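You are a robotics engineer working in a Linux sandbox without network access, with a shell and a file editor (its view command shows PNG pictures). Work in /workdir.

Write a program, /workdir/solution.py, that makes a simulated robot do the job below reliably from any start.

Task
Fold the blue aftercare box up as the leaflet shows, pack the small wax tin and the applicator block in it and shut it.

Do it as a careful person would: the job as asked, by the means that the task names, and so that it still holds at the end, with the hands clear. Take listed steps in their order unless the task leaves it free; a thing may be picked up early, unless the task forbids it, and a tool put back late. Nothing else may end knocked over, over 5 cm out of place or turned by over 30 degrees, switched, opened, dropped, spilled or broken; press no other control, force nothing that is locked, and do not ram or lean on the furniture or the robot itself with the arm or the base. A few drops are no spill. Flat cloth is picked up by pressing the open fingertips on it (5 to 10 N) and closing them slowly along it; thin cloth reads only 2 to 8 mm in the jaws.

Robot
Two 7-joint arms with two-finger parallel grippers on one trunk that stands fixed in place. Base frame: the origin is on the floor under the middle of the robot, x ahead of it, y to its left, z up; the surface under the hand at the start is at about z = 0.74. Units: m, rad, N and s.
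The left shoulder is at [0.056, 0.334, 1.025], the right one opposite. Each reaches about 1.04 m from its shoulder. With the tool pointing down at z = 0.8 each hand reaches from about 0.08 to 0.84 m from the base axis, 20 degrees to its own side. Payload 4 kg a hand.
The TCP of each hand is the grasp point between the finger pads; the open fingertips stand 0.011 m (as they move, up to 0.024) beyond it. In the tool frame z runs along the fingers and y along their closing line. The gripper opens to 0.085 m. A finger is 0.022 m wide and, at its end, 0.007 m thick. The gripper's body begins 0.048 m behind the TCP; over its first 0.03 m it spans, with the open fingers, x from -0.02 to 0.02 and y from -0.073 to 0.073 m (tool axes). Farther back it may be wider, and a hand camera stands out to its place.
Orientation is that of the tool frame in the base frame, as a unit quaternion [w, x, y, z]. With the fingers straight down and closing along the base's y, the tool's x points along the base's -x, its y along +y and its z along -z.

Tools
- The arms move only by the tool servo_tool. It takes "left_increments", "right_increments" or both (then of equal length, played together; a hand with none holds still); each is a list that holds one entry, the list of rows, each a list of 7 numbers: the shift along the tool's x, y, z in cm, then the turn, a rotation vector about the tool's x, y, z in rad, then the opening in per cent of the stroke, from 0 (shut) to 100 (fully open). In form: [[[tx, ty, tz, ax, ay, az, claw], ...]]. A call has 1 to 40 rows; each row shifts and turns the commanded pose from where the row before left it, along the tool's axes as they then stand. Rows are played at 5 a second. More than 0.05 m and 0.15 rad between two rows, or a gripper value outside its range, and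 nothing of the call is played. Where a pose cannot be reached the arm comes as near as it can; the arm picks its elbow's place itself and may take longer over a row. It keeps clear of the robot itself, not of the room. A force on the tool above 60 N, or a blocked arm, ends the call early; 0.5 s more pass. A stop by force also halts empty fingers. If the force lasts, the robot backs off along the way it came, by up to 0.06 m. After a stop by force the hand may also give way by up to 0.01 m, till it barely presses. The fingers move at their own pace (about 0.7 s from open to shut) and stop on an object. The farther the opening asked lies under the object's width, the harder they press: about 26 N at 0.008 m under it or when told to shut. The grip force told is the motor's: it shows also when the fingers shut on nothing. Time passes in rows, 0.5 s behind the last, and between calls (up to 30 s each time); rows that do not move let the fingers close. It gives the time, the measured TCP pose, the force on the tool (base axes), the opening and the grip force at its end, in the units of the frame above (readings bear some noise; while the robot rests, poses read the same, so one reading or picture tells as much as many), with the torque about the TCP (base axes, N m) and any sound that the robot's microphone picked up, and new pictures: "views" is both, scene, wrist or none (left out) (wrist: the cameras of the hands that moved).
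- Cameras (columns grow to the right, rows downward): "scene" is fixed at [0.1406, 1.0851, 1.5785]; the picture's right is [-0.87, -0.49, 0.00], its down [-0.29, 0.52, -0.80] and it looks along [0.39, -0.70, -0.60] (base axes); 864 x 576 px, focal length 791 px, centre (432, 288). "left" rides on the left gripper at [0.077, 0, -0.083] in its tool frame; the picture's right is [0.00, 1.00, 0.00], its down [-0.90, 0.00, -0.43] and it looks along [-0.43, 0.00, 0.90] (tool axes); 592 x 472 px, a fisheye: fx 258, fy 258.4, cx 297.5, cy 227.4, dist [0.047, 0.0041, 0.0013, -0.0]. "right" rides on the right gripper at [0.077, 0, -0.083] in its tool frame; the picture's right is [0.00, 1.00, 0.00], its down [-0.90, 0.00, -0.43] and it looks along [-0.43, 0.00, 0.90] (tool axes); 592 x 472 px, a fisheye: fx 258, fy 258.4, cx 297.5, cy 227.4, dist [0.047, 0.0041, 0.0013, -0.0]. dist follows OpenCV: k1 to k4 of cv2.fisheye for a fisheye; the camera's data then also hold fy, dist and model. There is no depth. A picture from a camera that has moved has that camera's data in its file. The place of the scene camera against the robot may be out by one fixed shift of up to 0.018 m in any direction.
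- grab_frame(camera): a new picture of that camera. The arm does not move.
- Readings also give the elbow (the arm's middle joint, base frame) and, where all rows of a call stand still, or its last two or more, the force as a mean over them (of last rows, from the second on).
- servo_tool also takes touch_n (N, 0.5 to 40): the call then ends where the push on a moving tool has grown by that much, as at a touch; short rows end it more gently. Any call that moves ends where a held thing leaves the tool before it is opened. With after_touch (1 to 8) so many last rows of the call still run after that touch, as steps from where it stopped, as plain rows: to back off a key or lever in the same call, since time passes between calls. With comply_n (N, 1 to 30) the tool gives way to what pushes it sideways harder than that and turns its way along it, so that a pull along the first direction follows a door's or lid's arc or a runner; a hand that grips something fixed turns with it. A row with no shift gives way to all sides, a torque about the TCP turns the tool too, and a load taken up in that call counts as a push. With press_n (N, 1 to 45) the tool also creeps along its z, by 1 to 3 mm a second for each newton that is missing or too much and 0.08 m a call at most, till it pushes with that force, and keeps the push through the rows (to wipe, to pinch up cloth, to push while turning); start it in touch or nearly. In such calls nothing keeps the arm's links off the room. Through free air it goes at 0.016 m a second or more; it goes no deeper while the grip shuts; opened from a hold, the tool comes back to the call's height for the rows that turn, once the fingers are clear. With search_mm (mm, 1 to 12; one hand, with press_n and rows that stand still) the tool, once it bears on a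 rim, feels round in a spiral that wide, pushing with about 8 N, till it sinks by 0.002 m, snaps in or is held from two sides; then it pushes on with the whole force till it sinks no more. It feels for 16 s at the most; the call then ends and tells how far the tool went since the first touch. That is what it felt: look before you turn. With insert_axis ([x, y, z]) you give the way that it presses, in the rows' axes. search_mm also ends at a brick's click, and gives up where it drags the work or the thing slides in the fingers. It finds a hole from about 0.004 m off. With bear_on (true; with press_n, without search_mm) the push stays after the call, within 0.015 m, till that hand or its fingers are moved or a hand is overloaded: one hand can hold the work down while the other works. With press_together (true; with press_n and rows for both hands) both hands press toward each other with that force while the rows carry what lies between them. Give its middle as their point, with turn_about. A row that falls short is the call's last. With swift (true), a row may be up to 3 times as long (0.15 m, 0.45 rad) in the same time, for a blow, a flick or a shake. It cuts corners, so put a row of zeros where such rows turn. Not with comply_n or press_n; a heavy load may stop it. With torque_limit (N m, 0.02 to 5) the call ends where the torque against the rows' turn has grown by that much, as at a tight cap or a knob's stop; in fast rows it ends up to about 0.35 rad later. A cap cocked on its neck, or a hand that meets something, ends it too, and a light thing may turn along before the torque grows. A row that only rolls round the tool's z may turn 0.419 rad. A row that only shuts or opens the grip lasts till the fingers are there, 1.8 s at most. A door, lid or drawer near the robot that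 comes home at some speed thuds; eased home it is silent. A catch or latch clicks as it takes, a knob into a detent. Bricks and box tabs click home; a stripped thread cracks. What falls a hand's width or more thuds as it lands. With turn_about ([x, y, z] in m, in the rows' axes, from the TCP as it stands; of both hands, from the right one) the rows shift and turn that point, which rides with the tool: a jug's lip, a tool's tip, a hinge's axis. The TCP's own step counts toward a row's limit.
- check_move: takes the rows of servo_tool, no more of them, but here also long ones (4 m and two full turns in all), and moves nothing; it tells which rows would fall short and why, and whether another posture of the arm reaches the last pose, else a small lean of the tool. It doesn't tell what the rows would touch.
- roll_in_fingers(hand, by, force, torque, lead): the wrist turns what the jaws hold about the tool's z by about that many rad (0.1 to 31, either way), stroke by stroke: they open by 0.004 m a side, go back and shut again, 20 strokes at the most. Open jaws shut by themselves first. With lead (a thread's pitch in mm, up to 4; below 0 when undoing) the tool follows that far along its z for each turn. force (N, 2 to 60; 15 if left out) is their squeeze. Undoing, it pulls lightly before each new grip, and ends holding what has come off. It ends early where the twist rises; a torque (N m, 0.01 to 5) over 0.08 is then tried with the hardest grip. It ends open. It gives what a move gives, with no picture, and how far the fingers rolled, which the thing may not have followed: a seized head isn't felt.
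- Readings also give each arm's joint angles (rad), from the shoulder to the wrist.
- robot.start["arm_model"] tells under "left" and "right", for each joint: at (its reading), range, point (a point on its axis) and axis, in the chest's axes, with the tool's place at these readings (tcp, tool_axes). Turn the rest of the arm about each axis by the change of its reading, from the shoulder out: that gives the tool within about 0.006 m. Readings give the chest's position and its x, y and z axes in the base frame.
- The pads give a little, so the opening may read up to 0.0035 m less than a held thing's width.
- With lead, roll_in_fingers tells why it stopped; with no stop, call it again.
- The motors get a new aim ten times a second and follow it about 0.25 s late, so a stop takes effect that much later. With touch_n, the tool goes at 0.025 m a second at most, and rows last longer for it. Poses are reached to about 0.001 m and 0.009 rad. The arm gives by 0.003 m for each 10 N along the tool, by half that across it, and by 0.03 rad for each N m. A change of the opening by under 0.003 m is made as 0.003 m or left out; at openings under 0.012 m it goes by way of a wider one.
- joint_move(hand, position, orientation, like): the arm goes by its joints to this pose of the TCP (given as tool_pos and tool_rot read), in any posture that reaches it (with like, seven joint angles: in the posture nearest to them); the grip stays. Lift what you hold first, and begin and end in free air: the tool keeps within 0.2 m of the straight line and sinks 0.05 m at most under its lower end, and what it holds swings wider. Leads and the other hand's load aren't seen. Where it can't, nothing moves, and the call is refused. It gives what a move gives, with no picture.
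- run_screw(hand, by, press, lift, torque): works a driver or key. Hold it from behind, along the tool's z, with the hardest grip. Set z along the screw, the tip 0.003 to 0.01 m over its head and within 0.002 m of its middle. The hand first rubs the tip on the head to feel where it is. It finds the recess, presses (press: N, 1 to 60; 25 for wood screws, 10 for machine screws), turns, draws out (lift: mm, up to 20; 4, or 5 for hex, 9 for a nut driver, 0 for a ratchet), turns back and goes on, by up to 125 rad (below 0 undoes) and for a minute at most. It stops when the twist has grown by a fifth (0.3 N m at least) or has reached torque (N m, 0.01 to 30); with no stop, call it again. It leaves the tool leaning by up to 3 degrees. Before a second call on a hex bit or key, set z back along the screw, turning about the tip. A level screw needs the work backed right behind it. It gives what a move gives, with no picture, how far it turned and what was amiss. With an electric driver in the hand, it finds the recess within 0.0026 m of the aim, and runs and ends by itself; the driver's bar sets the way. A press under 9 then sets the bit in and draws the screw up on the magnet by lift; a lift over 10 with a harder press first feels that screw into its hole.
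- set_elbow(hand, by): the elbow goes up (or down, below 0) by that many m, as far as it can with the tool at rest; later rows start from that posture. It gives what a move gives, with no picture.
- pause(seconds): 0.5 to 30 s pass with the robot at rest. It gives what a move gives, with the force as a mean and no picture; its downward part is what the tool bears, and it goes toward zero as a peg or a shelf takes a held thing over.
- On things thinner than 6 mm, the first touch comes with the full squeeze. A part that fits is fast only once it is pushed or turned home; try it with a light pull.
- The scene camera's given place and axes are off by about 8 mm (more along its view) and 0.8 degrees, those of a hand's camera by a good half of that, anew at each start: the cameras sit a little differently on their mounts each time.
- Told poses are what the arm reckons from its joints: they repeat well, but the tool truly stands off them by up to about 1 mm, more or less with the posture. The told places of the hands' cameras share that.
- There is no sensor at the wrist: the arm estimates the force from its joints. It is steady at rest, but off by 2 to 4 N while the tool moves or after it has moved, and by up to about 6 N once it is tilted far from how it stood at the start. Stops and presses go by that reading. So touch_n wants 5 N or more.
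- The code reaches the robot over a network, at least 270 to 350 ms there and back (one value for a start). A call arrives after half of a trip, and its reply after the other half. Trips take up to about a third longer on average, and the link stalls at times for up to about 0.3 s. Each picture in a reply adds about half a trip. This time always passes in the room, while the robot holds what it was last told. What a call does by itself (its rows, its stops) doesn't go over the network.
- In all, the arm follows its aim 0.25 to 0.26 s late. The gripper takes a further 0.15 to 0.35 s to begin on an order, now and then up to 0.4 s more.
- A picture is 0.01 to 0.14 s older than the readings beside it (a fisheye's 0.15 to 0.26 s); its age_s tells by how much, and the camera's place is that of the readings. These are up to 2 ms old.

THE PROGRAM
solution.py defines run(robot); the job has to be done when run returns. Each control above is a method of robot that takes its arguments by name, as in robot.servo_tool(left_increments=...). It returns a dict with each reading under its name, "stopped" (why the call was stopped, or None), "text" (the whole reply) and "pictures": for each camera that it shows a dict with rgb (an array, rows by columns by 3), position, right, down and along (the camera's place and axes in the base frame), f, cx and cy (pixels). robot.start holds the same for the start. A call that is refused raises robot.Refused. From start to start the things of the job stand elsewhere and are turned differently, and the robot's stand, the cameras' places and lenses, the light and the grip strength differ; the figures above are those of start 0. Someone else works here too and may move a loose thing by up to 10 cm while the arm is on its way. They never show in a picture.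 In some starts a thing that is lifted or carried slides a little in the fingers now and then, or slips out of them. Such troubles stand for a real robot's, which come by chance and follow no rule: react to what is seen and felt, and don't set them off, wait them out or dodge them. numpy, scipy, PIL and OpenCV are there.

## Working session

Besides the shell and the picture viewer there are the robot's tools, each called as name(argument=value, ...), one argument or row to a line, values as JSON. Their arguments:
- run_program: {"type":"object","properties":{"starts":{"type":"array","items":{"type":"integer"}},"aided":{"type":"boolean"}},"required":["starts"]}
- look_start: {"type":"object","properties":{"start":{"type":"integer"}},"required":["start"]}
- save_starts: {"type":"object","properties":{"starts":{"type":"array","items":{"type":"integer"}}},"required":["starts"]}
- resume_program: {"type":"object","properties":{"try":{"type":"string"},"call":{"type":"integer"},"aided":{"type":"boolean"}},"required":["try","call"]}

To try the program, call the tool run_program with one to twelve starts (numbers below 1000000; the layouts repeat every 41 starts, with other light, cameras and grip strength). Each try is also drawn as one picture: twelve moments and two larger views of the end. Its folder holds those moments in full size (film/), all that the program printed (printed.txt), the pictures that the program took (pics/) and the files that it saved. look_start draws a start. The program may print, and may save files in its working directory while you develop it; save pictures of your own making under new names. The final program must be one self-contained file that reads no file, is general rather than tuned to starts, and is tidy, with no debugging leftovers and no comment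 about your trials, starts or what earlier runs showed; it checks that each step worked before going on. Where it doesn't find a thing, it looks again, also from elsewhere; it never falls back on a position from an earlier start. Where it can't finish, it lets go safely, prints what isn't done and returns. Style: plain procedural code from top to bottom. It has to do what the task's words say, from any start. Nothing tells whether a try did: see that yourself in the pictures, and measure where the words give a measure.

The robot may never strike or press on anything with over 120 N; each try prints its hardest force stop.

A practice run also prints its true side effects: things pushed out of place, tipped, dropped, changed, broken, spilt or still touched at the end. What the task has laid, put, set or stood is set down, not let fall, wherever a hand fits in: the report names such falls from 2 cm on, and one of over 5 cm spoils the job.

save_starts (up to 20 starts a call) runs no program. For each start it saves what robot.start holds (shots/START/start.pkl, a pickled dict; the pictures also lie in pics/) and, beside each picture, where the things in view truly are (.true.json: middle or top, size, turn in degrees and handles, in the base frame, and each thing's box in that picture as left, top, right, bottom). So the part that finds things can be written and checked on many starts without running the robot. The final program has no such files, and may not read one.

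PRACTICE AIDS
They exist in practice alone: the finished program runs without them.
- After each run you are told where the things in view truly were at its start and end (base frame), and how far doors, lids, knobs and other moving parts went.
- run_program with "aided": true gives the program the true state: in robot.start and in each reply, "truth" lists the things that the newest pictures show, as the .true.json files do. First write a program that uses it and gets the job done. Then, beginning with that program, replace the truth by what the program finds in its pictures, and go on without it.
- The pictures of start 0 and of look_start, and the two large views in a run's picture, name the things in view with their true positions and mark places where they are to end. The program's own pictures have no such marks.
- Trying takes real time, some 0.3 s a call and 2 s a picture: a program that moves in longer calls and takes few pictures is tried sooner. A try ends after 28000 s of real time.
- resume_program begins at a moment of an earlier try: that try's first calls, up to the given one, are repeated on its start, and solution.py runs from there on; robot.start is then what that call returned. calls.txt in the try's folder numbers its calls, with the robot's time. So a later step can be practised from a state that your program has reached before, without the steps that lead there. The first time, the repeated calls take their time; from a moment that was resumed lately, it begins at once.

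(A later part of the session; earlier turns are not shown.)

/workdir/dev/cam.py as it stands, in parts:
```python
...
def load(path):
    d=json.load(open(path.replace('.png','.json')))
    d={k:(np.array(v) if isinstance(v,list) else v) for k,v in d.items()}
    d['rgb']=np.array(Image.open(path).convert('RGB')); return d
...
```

```bash
cd /workdir && dev/l 85.36 . 62 170; cat dev/t3.py
```

```text
/workdir/runs/085_start36
== set_out at call 0 [0. 0.] 0.0
1 4s unwind<set_out
2 8s unwind<set_out
3 11s surveys<find_all F[500.7 -110.3 290.9] e[0.7 -0.3 -0.1] f[-3 1 0] o85.2/0 B[469.7 330 291.3] e[-0.3 0 0.3] f[0 1 3] o85.2/0 
 T box[704. 280. 1.] 28.0d t0
 SEE tin [544. -34.] (array([-3., -2.]), -37, 0.749, 0)
 SEE block [535.2 58.9] (array([4.2, -2.1]), -2, 0.749, 0)
4 17s stand_aside<nearest_hand F[-670 -474.9 277.5] e[-0.8 0.1 0.4] f[-1 1 0] o60.4/0 
5 20s hover_over<set_out B[-289.1 -58 232.3] e[0.1 -0.4 0.9] f[1 2 2] o0.0/28 
 T box[1.8 -1.8 1.] 0.3d t0
 SEE block [532.1 61.2] (array([1.1, 0.2]), -1, 0.749, 0)
6 23s slide_thing<set_out B[-297.6 -43.8 111.6] e[-0.3 0.2 0.2] f[0 2 1] o0.0/28 
 T box[1.8 -1.8 1.] 0.3d t0
 SEE block [531.2 60.8] (array([0.2, -0.2]), -1, 0.749, 0)
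7 25s slide_thing<set_out B[-252.3 -116 54.3] e[0.4 0 -0.1] f[0 1 2] o0.0/28 
8 26s slide_thing<set_out B[-253.1 -116.3 44] e[-0.4 -0.3 13.6] f[0 4 3] o0.0/25 TOUCH 5
9 30s slide_thing<set_out B[-227.7 -56.7 95.9] e[1 0.3 -0.4] f[0 1 1] o0.0/28 
10 35s surveys<find_all F[-360.3 -252.3 291.6] e[-0.1 0 0.6] f[-1 1 -1] o85.2/0 B[-180 152.3 289.9] e[2.1 1 -1.1] f[1 0 2] o85.2/0 
 T box[1.8 -1.8 1.] 0.3d t0
 SEE tin [549. -31.] (array([2., 1.]), 53, 0.749, 0)
 SEE block [531.2 131.] (array([2.2, 22.]), 0, 0.749, 0)
11 41s stand_aside<nearest_hand F[-668.7 -471.7 277.9] e[0.5 -0.3 0.8] f[-1 3 0] o60.4/0 
12 45s hover_over<set_out B[-255.5 -3.9 230.6] e[1.6 0.9 -0.7] f[1 2 2] o0.0/26 
 T box[1.3 2.4 1.] 0.3d t0
 SEE block [533.1 108.4] (array([4.1, -0.6]), 0, 0.749, 0)
13 47s slide_thing<set_out B[-278.3 -5.3 111.4] e[-0.4 0.6 0.1] f[1 1 1] o0.0/26 
 T box[1.3 2.4 1.] 0.3d t0
 SEE block [533.2 110.4] (array([4.2, 1.4]), 0, 0.749, 0)
14 49s slide_thing<set_out B[-226.8 -69.2 54] e[0.9 0.7 -0.3] f[1 2 2] o0.0/26 
15 51s slide_thing<set_out B[-228.2 -70.1 44.8] e[-0.4 -0.2 14.5] f[0 1 2] o0.0/25 TOUCH 5
16 55s slide_thing<set_out B[-227.2 -64.7 97.3] e[1.3 0 1] f[1 1 0] o0.0/26 
17 60s surveys<find_all F[-360 -249.4 292.1] e[0.5 -1 1.1] f[0 2 0] o85.2/0 B[-182.5 156.6 290.4] e[0.2 1.2 -0.6] f[0 1 0] o85.2/0 
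 T box[1.3 2.4 1.] 0.3d t0
 SEE tin [549. -31.] (array([2., 1.]), 53, 0.749, 0)
 SEE block [529.3 134.7] (array([2.3, 21.7]), 0, 0.749, 0)
18 66s stand_aside<nearest_hand F[-669.4 -471.9 278.7] e[0.1 -0.9 1.6] f[0 1 0] o60.4/0 
19 70s hover_over<set_out B[-256 -1.2 231.1] e[0.6 0.5 -0.2] f[0 2 2] o0.0/22 
 T box[1.1 2.5 1.] 0.3d t0
 SEE block [529.9 113.] (array([2.9, 0.]), 1, 0.749, 0)
20 72s slide_thing<set_out B[-278.9 -0.7 111.6] e[-0.2 0.4 0.3] f[2 -1 2] o0.0/21 
 T box[1.1 2.5 1.] 0.3d t0
 SEE block [530. 114.6] (array([3. , 1.6]), 0, 0.749, 0)
21 74s slide_thing<set_out B[-228.2 -64.3 54.4] e[0.5 0.2 0.1] f[1 2 3] o0.0/21 
22 76s slide_thing<set_out B[-227.9 -64.6 44.8] e[0.8 0 14.5] f[-1 5 6] o0.0/22 TOUCH 5
23 80s slide_thing<set_out B[-228.4 -70.8 96.7] e[-0.7 0.6 0.4] f[0 2 0] o0.0/21 
24 85s surveys<find_all F[-360 -249.4 293.3] e[0.7 -1.3 2.3] f[-1 2 -1] o85.2/0 B[-182.6 156.8 290.1] e[0.3 1.3 -0.9] f[1 -1 1] o84.8/0 
 T box[1.1 2.5 1.] 0.3d t0
 SEE tin [550. -32.] (array([3., -0.]), -37, 0.749, 0)
 SEE block [531.3 131.3] (array([2.3, 22.3]), 0, 0.749, 0)
25 90s stand_aside<nearest_hand F[-670.7 -471.6 279.5] e[-0.5 -1.6 2.4] f[0 1 -1] o60.4/0 
26 94s hover_over<set_out B[-257.6 -3.8 230.4] e[-0.8 0.3 -0.9] f[2 3 2] o0.0/27 
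 T box[1.3 2.4 1.] 0.2d t0
 SEE block [532.2 108.4] (array([3.2, -0.6]), 0, 0.749, 0)
27 96s slide_thing<set_out B[-278.5 -4.3 111] e[0.1 0.6 -0.3] f[0 1 3] o0.0/28 
 T box[1.3 2.4 1.] 0.2d t0
 SEE block [532.5 110.3] (array([3.5, 1.3]), -1, 0.749, 0)
28 98s slide_thing<set_out B[-228.9 -70 54.2] e[-0.4 -0.9 -0.1] f[0 2 3] o0.0/27 
29 100s slide_thing<set_out B[-228.4 -69.6 44.6] e[0.1 -0.4 14.3] f[-1 3 2] o0.0/25 TOUCH 5
30 104s slide_thing<set_out B[-227.7 -63.8 97] e[-0.3 0.6 0.7] f[2 2 0] o0.0/28 
== TROUBLE there is no room for the blank
31 105s let_go<clear_hands B[-228.1 -63.4 107.4] e[-0.4 0.3 0.4] f[-1 3 0] o0.0/27 
32 107s clear_hands B[-240.7 -46.3 163.4] e[-0.2 0.6 0.3] f[2 2 0] o0.0/26 
exec(open('dev/vt.py').read())
sys.path.insert(0,'dev'); from geo import truth,pose
ims=[]
for s in range(41):
    T=truth(s); vs=views_of(pickle.load(open(f'shots/{s}/start.pkl','rb'))); c,a=pose(T); t=time.time()
    room.things={}; ok=find_blank(vs); e=box.origin[:2]-c[:2]*1000; ea=wrap(heading(box.axes[:,1])-90-np.degrees(a))
    o=f"{s} {'' if ok and np.abs(e).max()<7 and abs(ea)<1 else (ok,e,ea)}"
    for n,k in(('small wax tin','tin'),('applicator block','block')):
        r=find_thing(vs,k); tc=np.array(T[n]['centre'][:2])*1000
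        if r is None or np.abs(r[0]-tc).max()>14: o+=f" {k} {None if r is None else r[0]-tc}"; room.things[k]=tc
    map_table(vs); F,B=('right','left') if np.linalg.det(box.axes)>0 else ('left','right')
    spot,dy,way=choose_workplace(); ax=rz(dy)@box.axes
    sp=[int(np.linalg.norm(vec(*spot,740)+w@ax.T-SHOULDER[h],axis=1).max()) for h,w in((F,FRONT_WRISTS),(B,BACK_WRISTS))]
    print(o,spot,round(heading(ax[:,0])),sp,int(on_map(room.inside,spot)),[k for k,p in room.things.items() if np.linalg.norm(way-p,axis=1).min()<RADIUS[k]+10],end=' | ')
    tops=np.array([from_above(v,v.rgb,MAP,0) for v in vs if v.name!='scene']); im=np.ascontiguousarray(tops.max(0).astype(np.uint8))
    im[abs(room.inside)<5]=(255,255,0); im[abs(room.clear)<5]=(255,0,0); im[abs(depth_in(footprint(spot,ax,MAP.shape[:2],MAP_CORNER)))<5]=(0,0,120)
    for p in spot+SWEPT@ax[:2,:2].T: cv2.circle(im,tuple(int(x) for x in ((p-MAP_CORNER)/CELL)[::-1]),2,(255,0,255),-1)
    im=cv2.resize(im[270:40:-1,420:50:-1],None,fx=.72,fy=.72,interpolation=cv2.INTER_AREA); cv2.putText(im,str(s),(3,15),0,0.5,(0,255,0),2); ims.append(im)
print(time.time()-t)
ims.append(ims[0]*0)
cv2.imwrite('dev/m.png',np.vstack([np.hstack(ims[i:i+7]) for i in range(0,42,7)])[...,::-1])
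```

View /workdir/runs/085_start17/film.png

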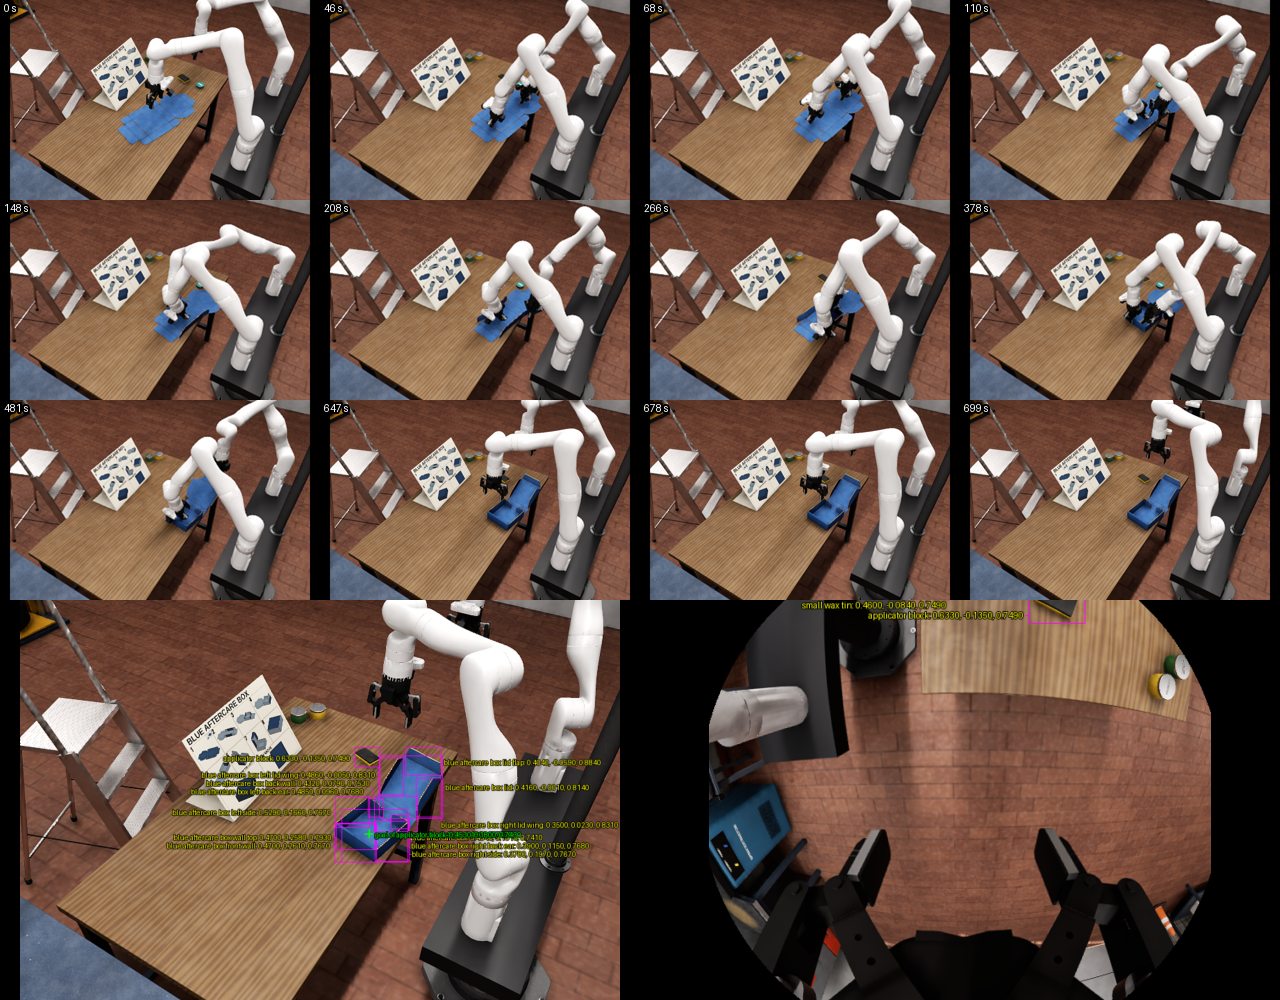

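```bash
cd /workdir && cat dev/vt.py dev/mont.py dev/t9.py; ls runs/085_start17/pics | tail -60 | grep png | tr '\n' ' '; python3 - <<'E'
import pickle
s=pickle.load(open('shots/0/start.pkl','rb'))
for h in ('left','right'):
    m=s['arm_model'][h]; print(h,m)
E
```

```text
import sys,glob,json,time,pickle
import numpy as np,cv2
from PIL import Image
np.set_printoptions(precision=1,suppress=True,linewidth=200)
exec(''.join(open(f).read() for f in sorted(glob.glob('/workdir/src/[a-y]_*.py'))))
def ld(pat):
    out=[]
    r,p=pat.split(':')
    for f in sorted(glob.glob(f'{rdir(r)}/pics/{p}*.png')):
        d=json.load(open(f[:-3]+'json')); d['rgb']=np.array(Image.open(f).convert('RGB'))
        v=views_of({'pictures':{f[:-4].split('_')[-1]:d}})[0]; v.file=f.split('/')[-1]; out.append(v)
    return out
def draw(views,cols=3,width=3,sc=1.0):
    ims=[]
    for v in views:
        im=np.ascontiguousarray((255*(v.data['rgb']/255)**0.8).astype(np.uint8)); im=cv2.resize(im,None,fx=sc,fy=sc)
        pl=panel_places(box.origin,box.axes,box.angle); m=match_edges(v,pl,width)
        P=np.einsum('nij,nj->ni',pl[0][EDGE_PANEL],m.flat)+pl[1][EDGE_PANEL]; px=project(v,P)
        for p,f,b in zip(px,m.found,m.missing): cv2.circle(im,tuple(int(round((a+.5)*sc-.5)) for a in p),1 if f or b else 0,(0,255,0) if f else (255,0,0) if b else (255,255,255),-1)
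        cv2.putText(im,getattr(v,'file',''),(3,14),0,0.45,(255,255,0),1)
        ims.append(cv2.resize(im,(int(592*sc),int(472*sc))))
    while len(ims)%cols: ims.append(ims[0]*0)
    cv2.imwrite('/workdir/dev/m.png',np.vstack([np.hstack(ims[i:i+cols]) for i in range(0,len(ims),cols)])[...,::-1])
def rdir(run):
    r,_,s=str(run).partition('.'); return glob.glob(f"/workdir/runs/{int(r):03d}_start{s or '*'}")[0]
def insp(run,call=None,true=False):
    call=int(call or sorted(glob.glob(rdir(run)+'/insp_*'))[-1][-7:-4])
    d=pickle.load(open(f'{rdir(run)}/insp_{call:03d}.pkl','rb'))
    vars(box).update(vars(pickle.loads(d['box']))); mount.update(d['mount'])
    vs=[views_of({'pictures':{n:p}})[0] for n,p in d['views']]
    for v in vs: v.file=f'{run}:{call} {v.name}'
    if true: box.angle.update(d['ang'])
    return vs,d
def tile(v,width=3,sc=1.0,crop=None):
    im=np.ascontiguousarray((255*(v.data['rgb']/255)**0.8).astype(np.uint8)); im=cv2.resize(im,None,fx=sc,fy=sc)
    pl=panel_places(box.origin,box.axes,box.angle); m=match_edges(v,pl,width)
    P=np.einsum('nij,nj->ni',pl[0][EDGE_PANEL],m.flat)+pl[1][EDGE_PANEL]; px=project(v,P)
    for p,f,b in zip(px,m.found,m.missing): cv2.circle(im,tuple(int(round((a+.5)*sc-.5)) for a in p),1 if f or b else 0,(0,255,0) if f else (255,0,0) if b else (255,255,255),-1)
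    im=cv2.resize(im,(int(592*sc),int(472*sc)))
    if crop: im=np.ascontiguousarray(im[int(crop[1]*sc):int(crop[3]*sc),int(crop[0]*sc):int(crop[2]*sc)])
    cv2.putText(im,getattr(v,'file',''),(3,14),0,0.45,(255,255,0),1); return im
def sheet(ims,cols):
    while len(ims)%cols: ims.append(ims[0]*0)
    cv2.imwrite('/workdir/dev/m.png',np.vstack([np.hstack(ims[i:i+cols]) for i in range(0,len(ims),cols)])[...,::-1])
import sys,glob,os
from PIL import Image, ImageDraw
# usage: mont.py cols scale files...   (files relative to latest run or with run prefix N:)
cols=int(sys.argv[1]); sc=float(sys.argv[2])
last=sorted(glob.glob('/workdir/runs/*'))[-1]
fs=[]
for a in sys.argv[3:]:
    if ':' in a: n,a=a.split(':'); n,_,st=n.partition('.'); last=glob.glob(f"/workdir/runs/{int(n):03d}_start{st or '*'}")[0]
    fs+=sorted(glob.glob(f'{last}/{a}' if '/' in a else f'{last}/pics/{a}*.png'))
ims=[Image.open(f).convert('RGB') for f in fs]
w=int(max(i.width for i in ims)*sc); h=int(max(i.height for i in ims)*sc)
M=Image.new('RGB',(w*cols,h*((len(ims)+cols-1)//cols)))
for k,(i,f) in enumerate(zip(ims,fs)):
    i=i.resize((int(i.width*sc),int(i.height*sc)),Image.LANCZOS).point(lambda v:int(255*(v/255)**0.75)); ImageDraw.Draw(i).text((3,3),os.path.basename(f),fill=(255,255,0)); M.paste(i,(k%cols*w,k//cols*h))
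M.save('/workdir/dev/m.png'); print(M.size,len(ims))
# t9.py name RUN.START:pic:x:y ...  top-down crop and mask
exec(open('dev/vt.py').read())
import inspect as I
name=sys.argv[1]; ims=[]
_m=cv2.findContours
def fc(mask,*a):
    global M; M=mask; return _m(mask,*a)
cv2.findContours=fc
for a in sys.argv[2:]:
    r,p,x,y=a.split(':'); v=ld(f'{r}:{p}')[0]; g=around(vec(float(x),float(y)))
    res=find_thing([v],name,g); top=from_above(v,v.rgb,g,17)
    print(a,res,'centre rgb',top[160:180,160:180].mean((0,1)),'light',np.percentile(v.rgb[::4,::4].max(2),85),'row',project(v,vec(float(x),float(y),757))[1].round())
    ims.append(np.vstack([cv2.resize(v.data['rgb'],(341,272)),top.astype(np.uint8),np.dstack([M*255]*3)]))
cv2.imwrite('dev/m.png',np.hstack(ims)[...,::-1])
173_left.png 173_right.png 193_left.png 193_right.png 197_left.png 197_right.png 200_right.png 201_right.png 202_right.png 213_right.png 215_right.png 216_left.png 216_right.png 216_scene.png 217_left.png 217_right.png 217_scene.png 218_left.png 218_right.png 218_scene.png 228_right.png 229_left.png 229_right.png 229_scene.png 230_left.png 230_right.png 230_scene.png 231_left.png 231_right.png 231_scene.png left {'at': [-0.78418, 0.68661, -1.29381, 1.46869, 0.65956, 1.47672, 2.63457], 'range': [[-3.05433, 3.05433], [-2.19911, 2.19911], [-3.05433, 3.05433], [0.03491, 2.53073], [-3.05433, 3.05433], [-2.04204, 2.04204], [-3.05433, 3.05433]], 'point': [[0.06, 0.33, -0.1284], [0.0562, 0.3338, 0.0], [0.1461, 0.4325, 0.1627], [0.2384, 0.5221, 0.3293], [0.4177, 0.4168, 0.3137], [0.5098, 0.3655, 0.3038], [0.5098, 0.3653, 0.1363]], 'axis': [[0.0, 0.0, -1.0], [-0.7062, 0.708, 0.0], [0.4488, 0.4477, 0.7734], [0.3336, 0.719, -0.6097], [0.8705, -0.4832, -0.0936], [0.4854, 0.8743, 0.0004], [0.0006, 0.0002, -1.0]], 'slides': [False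, False, False, False, False, False, False], 'tcp': [0.5099, 0.3654, -0.0057], 'tool_axes': [[-1.0, -0.0002, -0.0006], [-0.0002, 1.0, 0.0002], [0.0006, 0.0002, -1.0]]}
right {'at': [0.21939, 0.42761, -0.5058, 1.43309, 0.20822, 1.33396, 2.40524], 'range': [[-3.05433, 3.05433], [-2.19911, 2.19911], [-3.05433, 3.05433], [0.03491, 2.53073], [-3.05433, 3.05433], [-2.04204, 2.04204], [-3.05433, 3.05433]], 'point': [[0.06, -0.33, -0.1284], [0.0612, -0.3352, 0.0], [0.1477, -0.3225, 0.1914], [0.2289, -0.2986, 0.3841], [0.3752, -0.1578, 0.3366], [0.4514, -0.0886, 0.3117], [0.4513, -0.0884, 0.1443]], 'axis': [[0.0, 0.0, 1.0], [-0.2177, 0.976, 0.0], [-0.4048, -0.0903, -0.9099], [-0.6208, 0.7578, 0.201], [-0.7206, -0.6525, 0.2345], [-0.6712, 0.7413, 0.0], [-0.0002, -0.0001, 1.0]], 'slides': [False, False, False, False, False, False, False], 'tcp': [0.4513, -0.0884, 0.0022], 'tool_axes': [[-1.0, 0.0005, -0.0002], [0.0005, 1.0, 0.0001], [0.0002, 0.0001, -1.0]]}
```

```bash
cd /workdir && sed -n '160,165p' runs/085_start5/calls.txt | cut -c1-300; ls runs/085_start5/pics | tail -22 | grep png | tr '\n' ' '; python3 - <<'E'
import json,glob,numpy as np
for f in sorted(glob.glob('runs/085_start5/pics/*right.json'))[-9:]:
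    d=json.load(open(f)); r=np.array(d['right']); print(f[-14:],np.round(np.array(d['position'])*1000), 'spin',round(np.degrees(np.arctan2(r[1],r[0]))-90))
E
dev/l 85.27 '== pack_block' 60 150 | grep -E 'SEE|==|slide'; python3 dev/mont.py 3 0.7 85.36:003_ 
```

```text
160 614.2 s servo_tool
161 616.4 s servo_tool
162 618.7 s servo_tool
163 622.9 s servo_tool
164 625.1 s servo_tool
165 626.5 s servo_tool
176_right.png 180_left.png 180_right.png 183_right.png 184_right.png 185_right.png 199_right.png 201_right.png 202_right.png 203_right.png 217_right.png 180_right.json [530.   0. 814.] spin -269
183_right.json [ 551. -139. 1080.] spin -158
184_right.json [658. -84. 948.] spin -150
185_right.json [659. -84. 872.] spin -150
199_right.json [ 552. -139. 1078.] spin -158
201_right.json [ 536.  -79. 1078.] spin -152
202_right.json [640. -20. 948.] spin -150
203_right.json [640. -20. 871.] spin -150
217_right.json [569. 119. 950.] spin -109
== pack_block at call 150 [542.3 138.8] 0.0
 SEE block [772. -183.] (array([3., 2.]), -1, 0.749, 0)
153 614s slide_thing<pack F[143.6 -340.2 111.1] e[-0.1 -0.1 -0.3] f[1 2 0] o0.0/31 
 SEE block [770.8 -184.2] (array([1.8, 0.8]), 0, 0.749, 0)
154 616s slide_thing<pack F[228.6 -322.6 53.7] e[0.4 0.5 -0.7] f[0 1 0] o0.0/31 
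155 618s slide_thing<pack F[228.2 -323.1 45] e[0 0 14.6] f[0 1 1] o0.0/29 TOUCH 5
156 623s slide_thing<pack F[144.1 -322.1 97] e[-0.4 0.8 0.6] f[-1 0 -1] o0.0/32 
 SEE block [710.9 -183.1] (array([2.9, 0.9]), 0, 0.749, 0)
 SEE block [709.3 -184.5] (array([1.3, -0.5]), -1, 0.749, 0)
 SEE block None None
== TROUBLE the block is no longer where it was
== pack_block at call 168 [542.3 138.8] 0.0
 SEE block [708.5 -258.2] (array([0.5, -1.2]), 0, 0.749, 0)
 SEE block [711.5 -256.3] (array([3.5, 0.7]), 0, 0.749, 0)
 SEE block [708. -257.5] (array([0. , -0.5]), 0, 0.749, 0)
 SEE block [707.2 -256.7] (array([-0.8, 0.3]), 0, 0.749, 0)
 SEE block [541.3 179.8] (array([-0.7, 0.8]), 0, 0.752, 0)
== shut at call 180 [542.3 138.8] 0.0
 SEE box[-0.3 0.7 1.] -0.0d t0 back 30/-99 lid 10/12Traceback (most recent call last):
  File "/workdir/dev/mont.py", line 11, in <module>
    w=int(max(i.width for i in ims)*sc); h=int(max(i.height for i in ims)*sc)
          ~~~^^^^^^^^^^^^^^^^^^^^^^
ValueError: max() iterable argument is empty
```

View /workdir/dev/m.png

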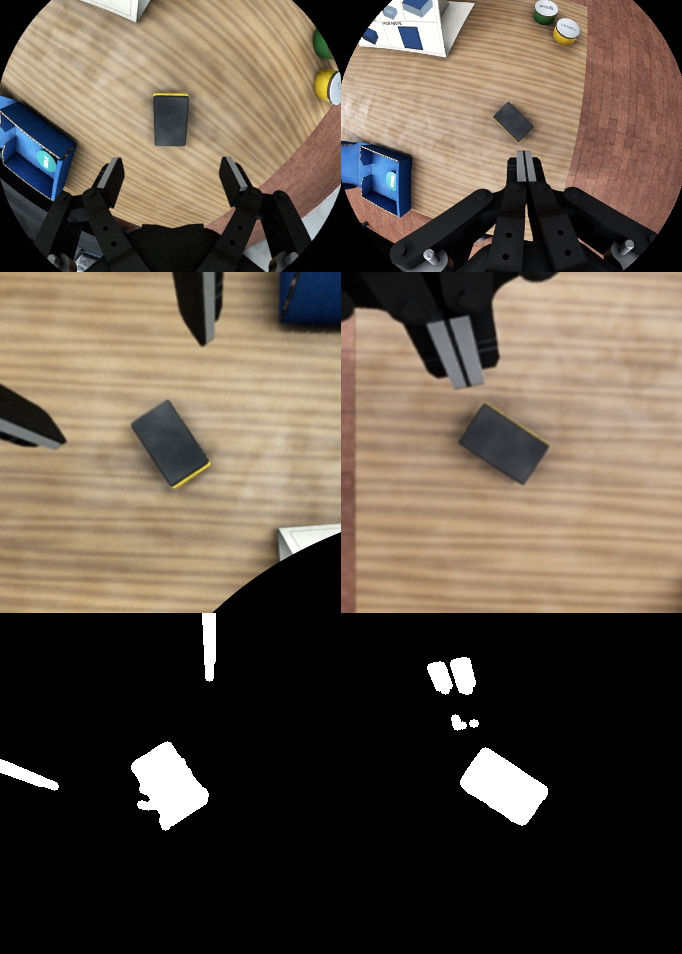

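```bash
cd /workdir && ls runs/085_start36/pics | grep png | head -14 | tr '\n' ' '; f=$(ls runs/085_start36/pics | grep scene.png | sed -n 3p | cut -c1-3); python3 dev/mont.py 3 0.6 85.36:${f}_ 
```

```text
000_left.png 000_right.png 000_scene.png 004_left.png 004_right.png 004_scene.png 007_left.png 008_left.png 014_left.png 014_right.png 014_scene.png 017_left.png 018_left.png 024_left.png (1554, 345) 3
```

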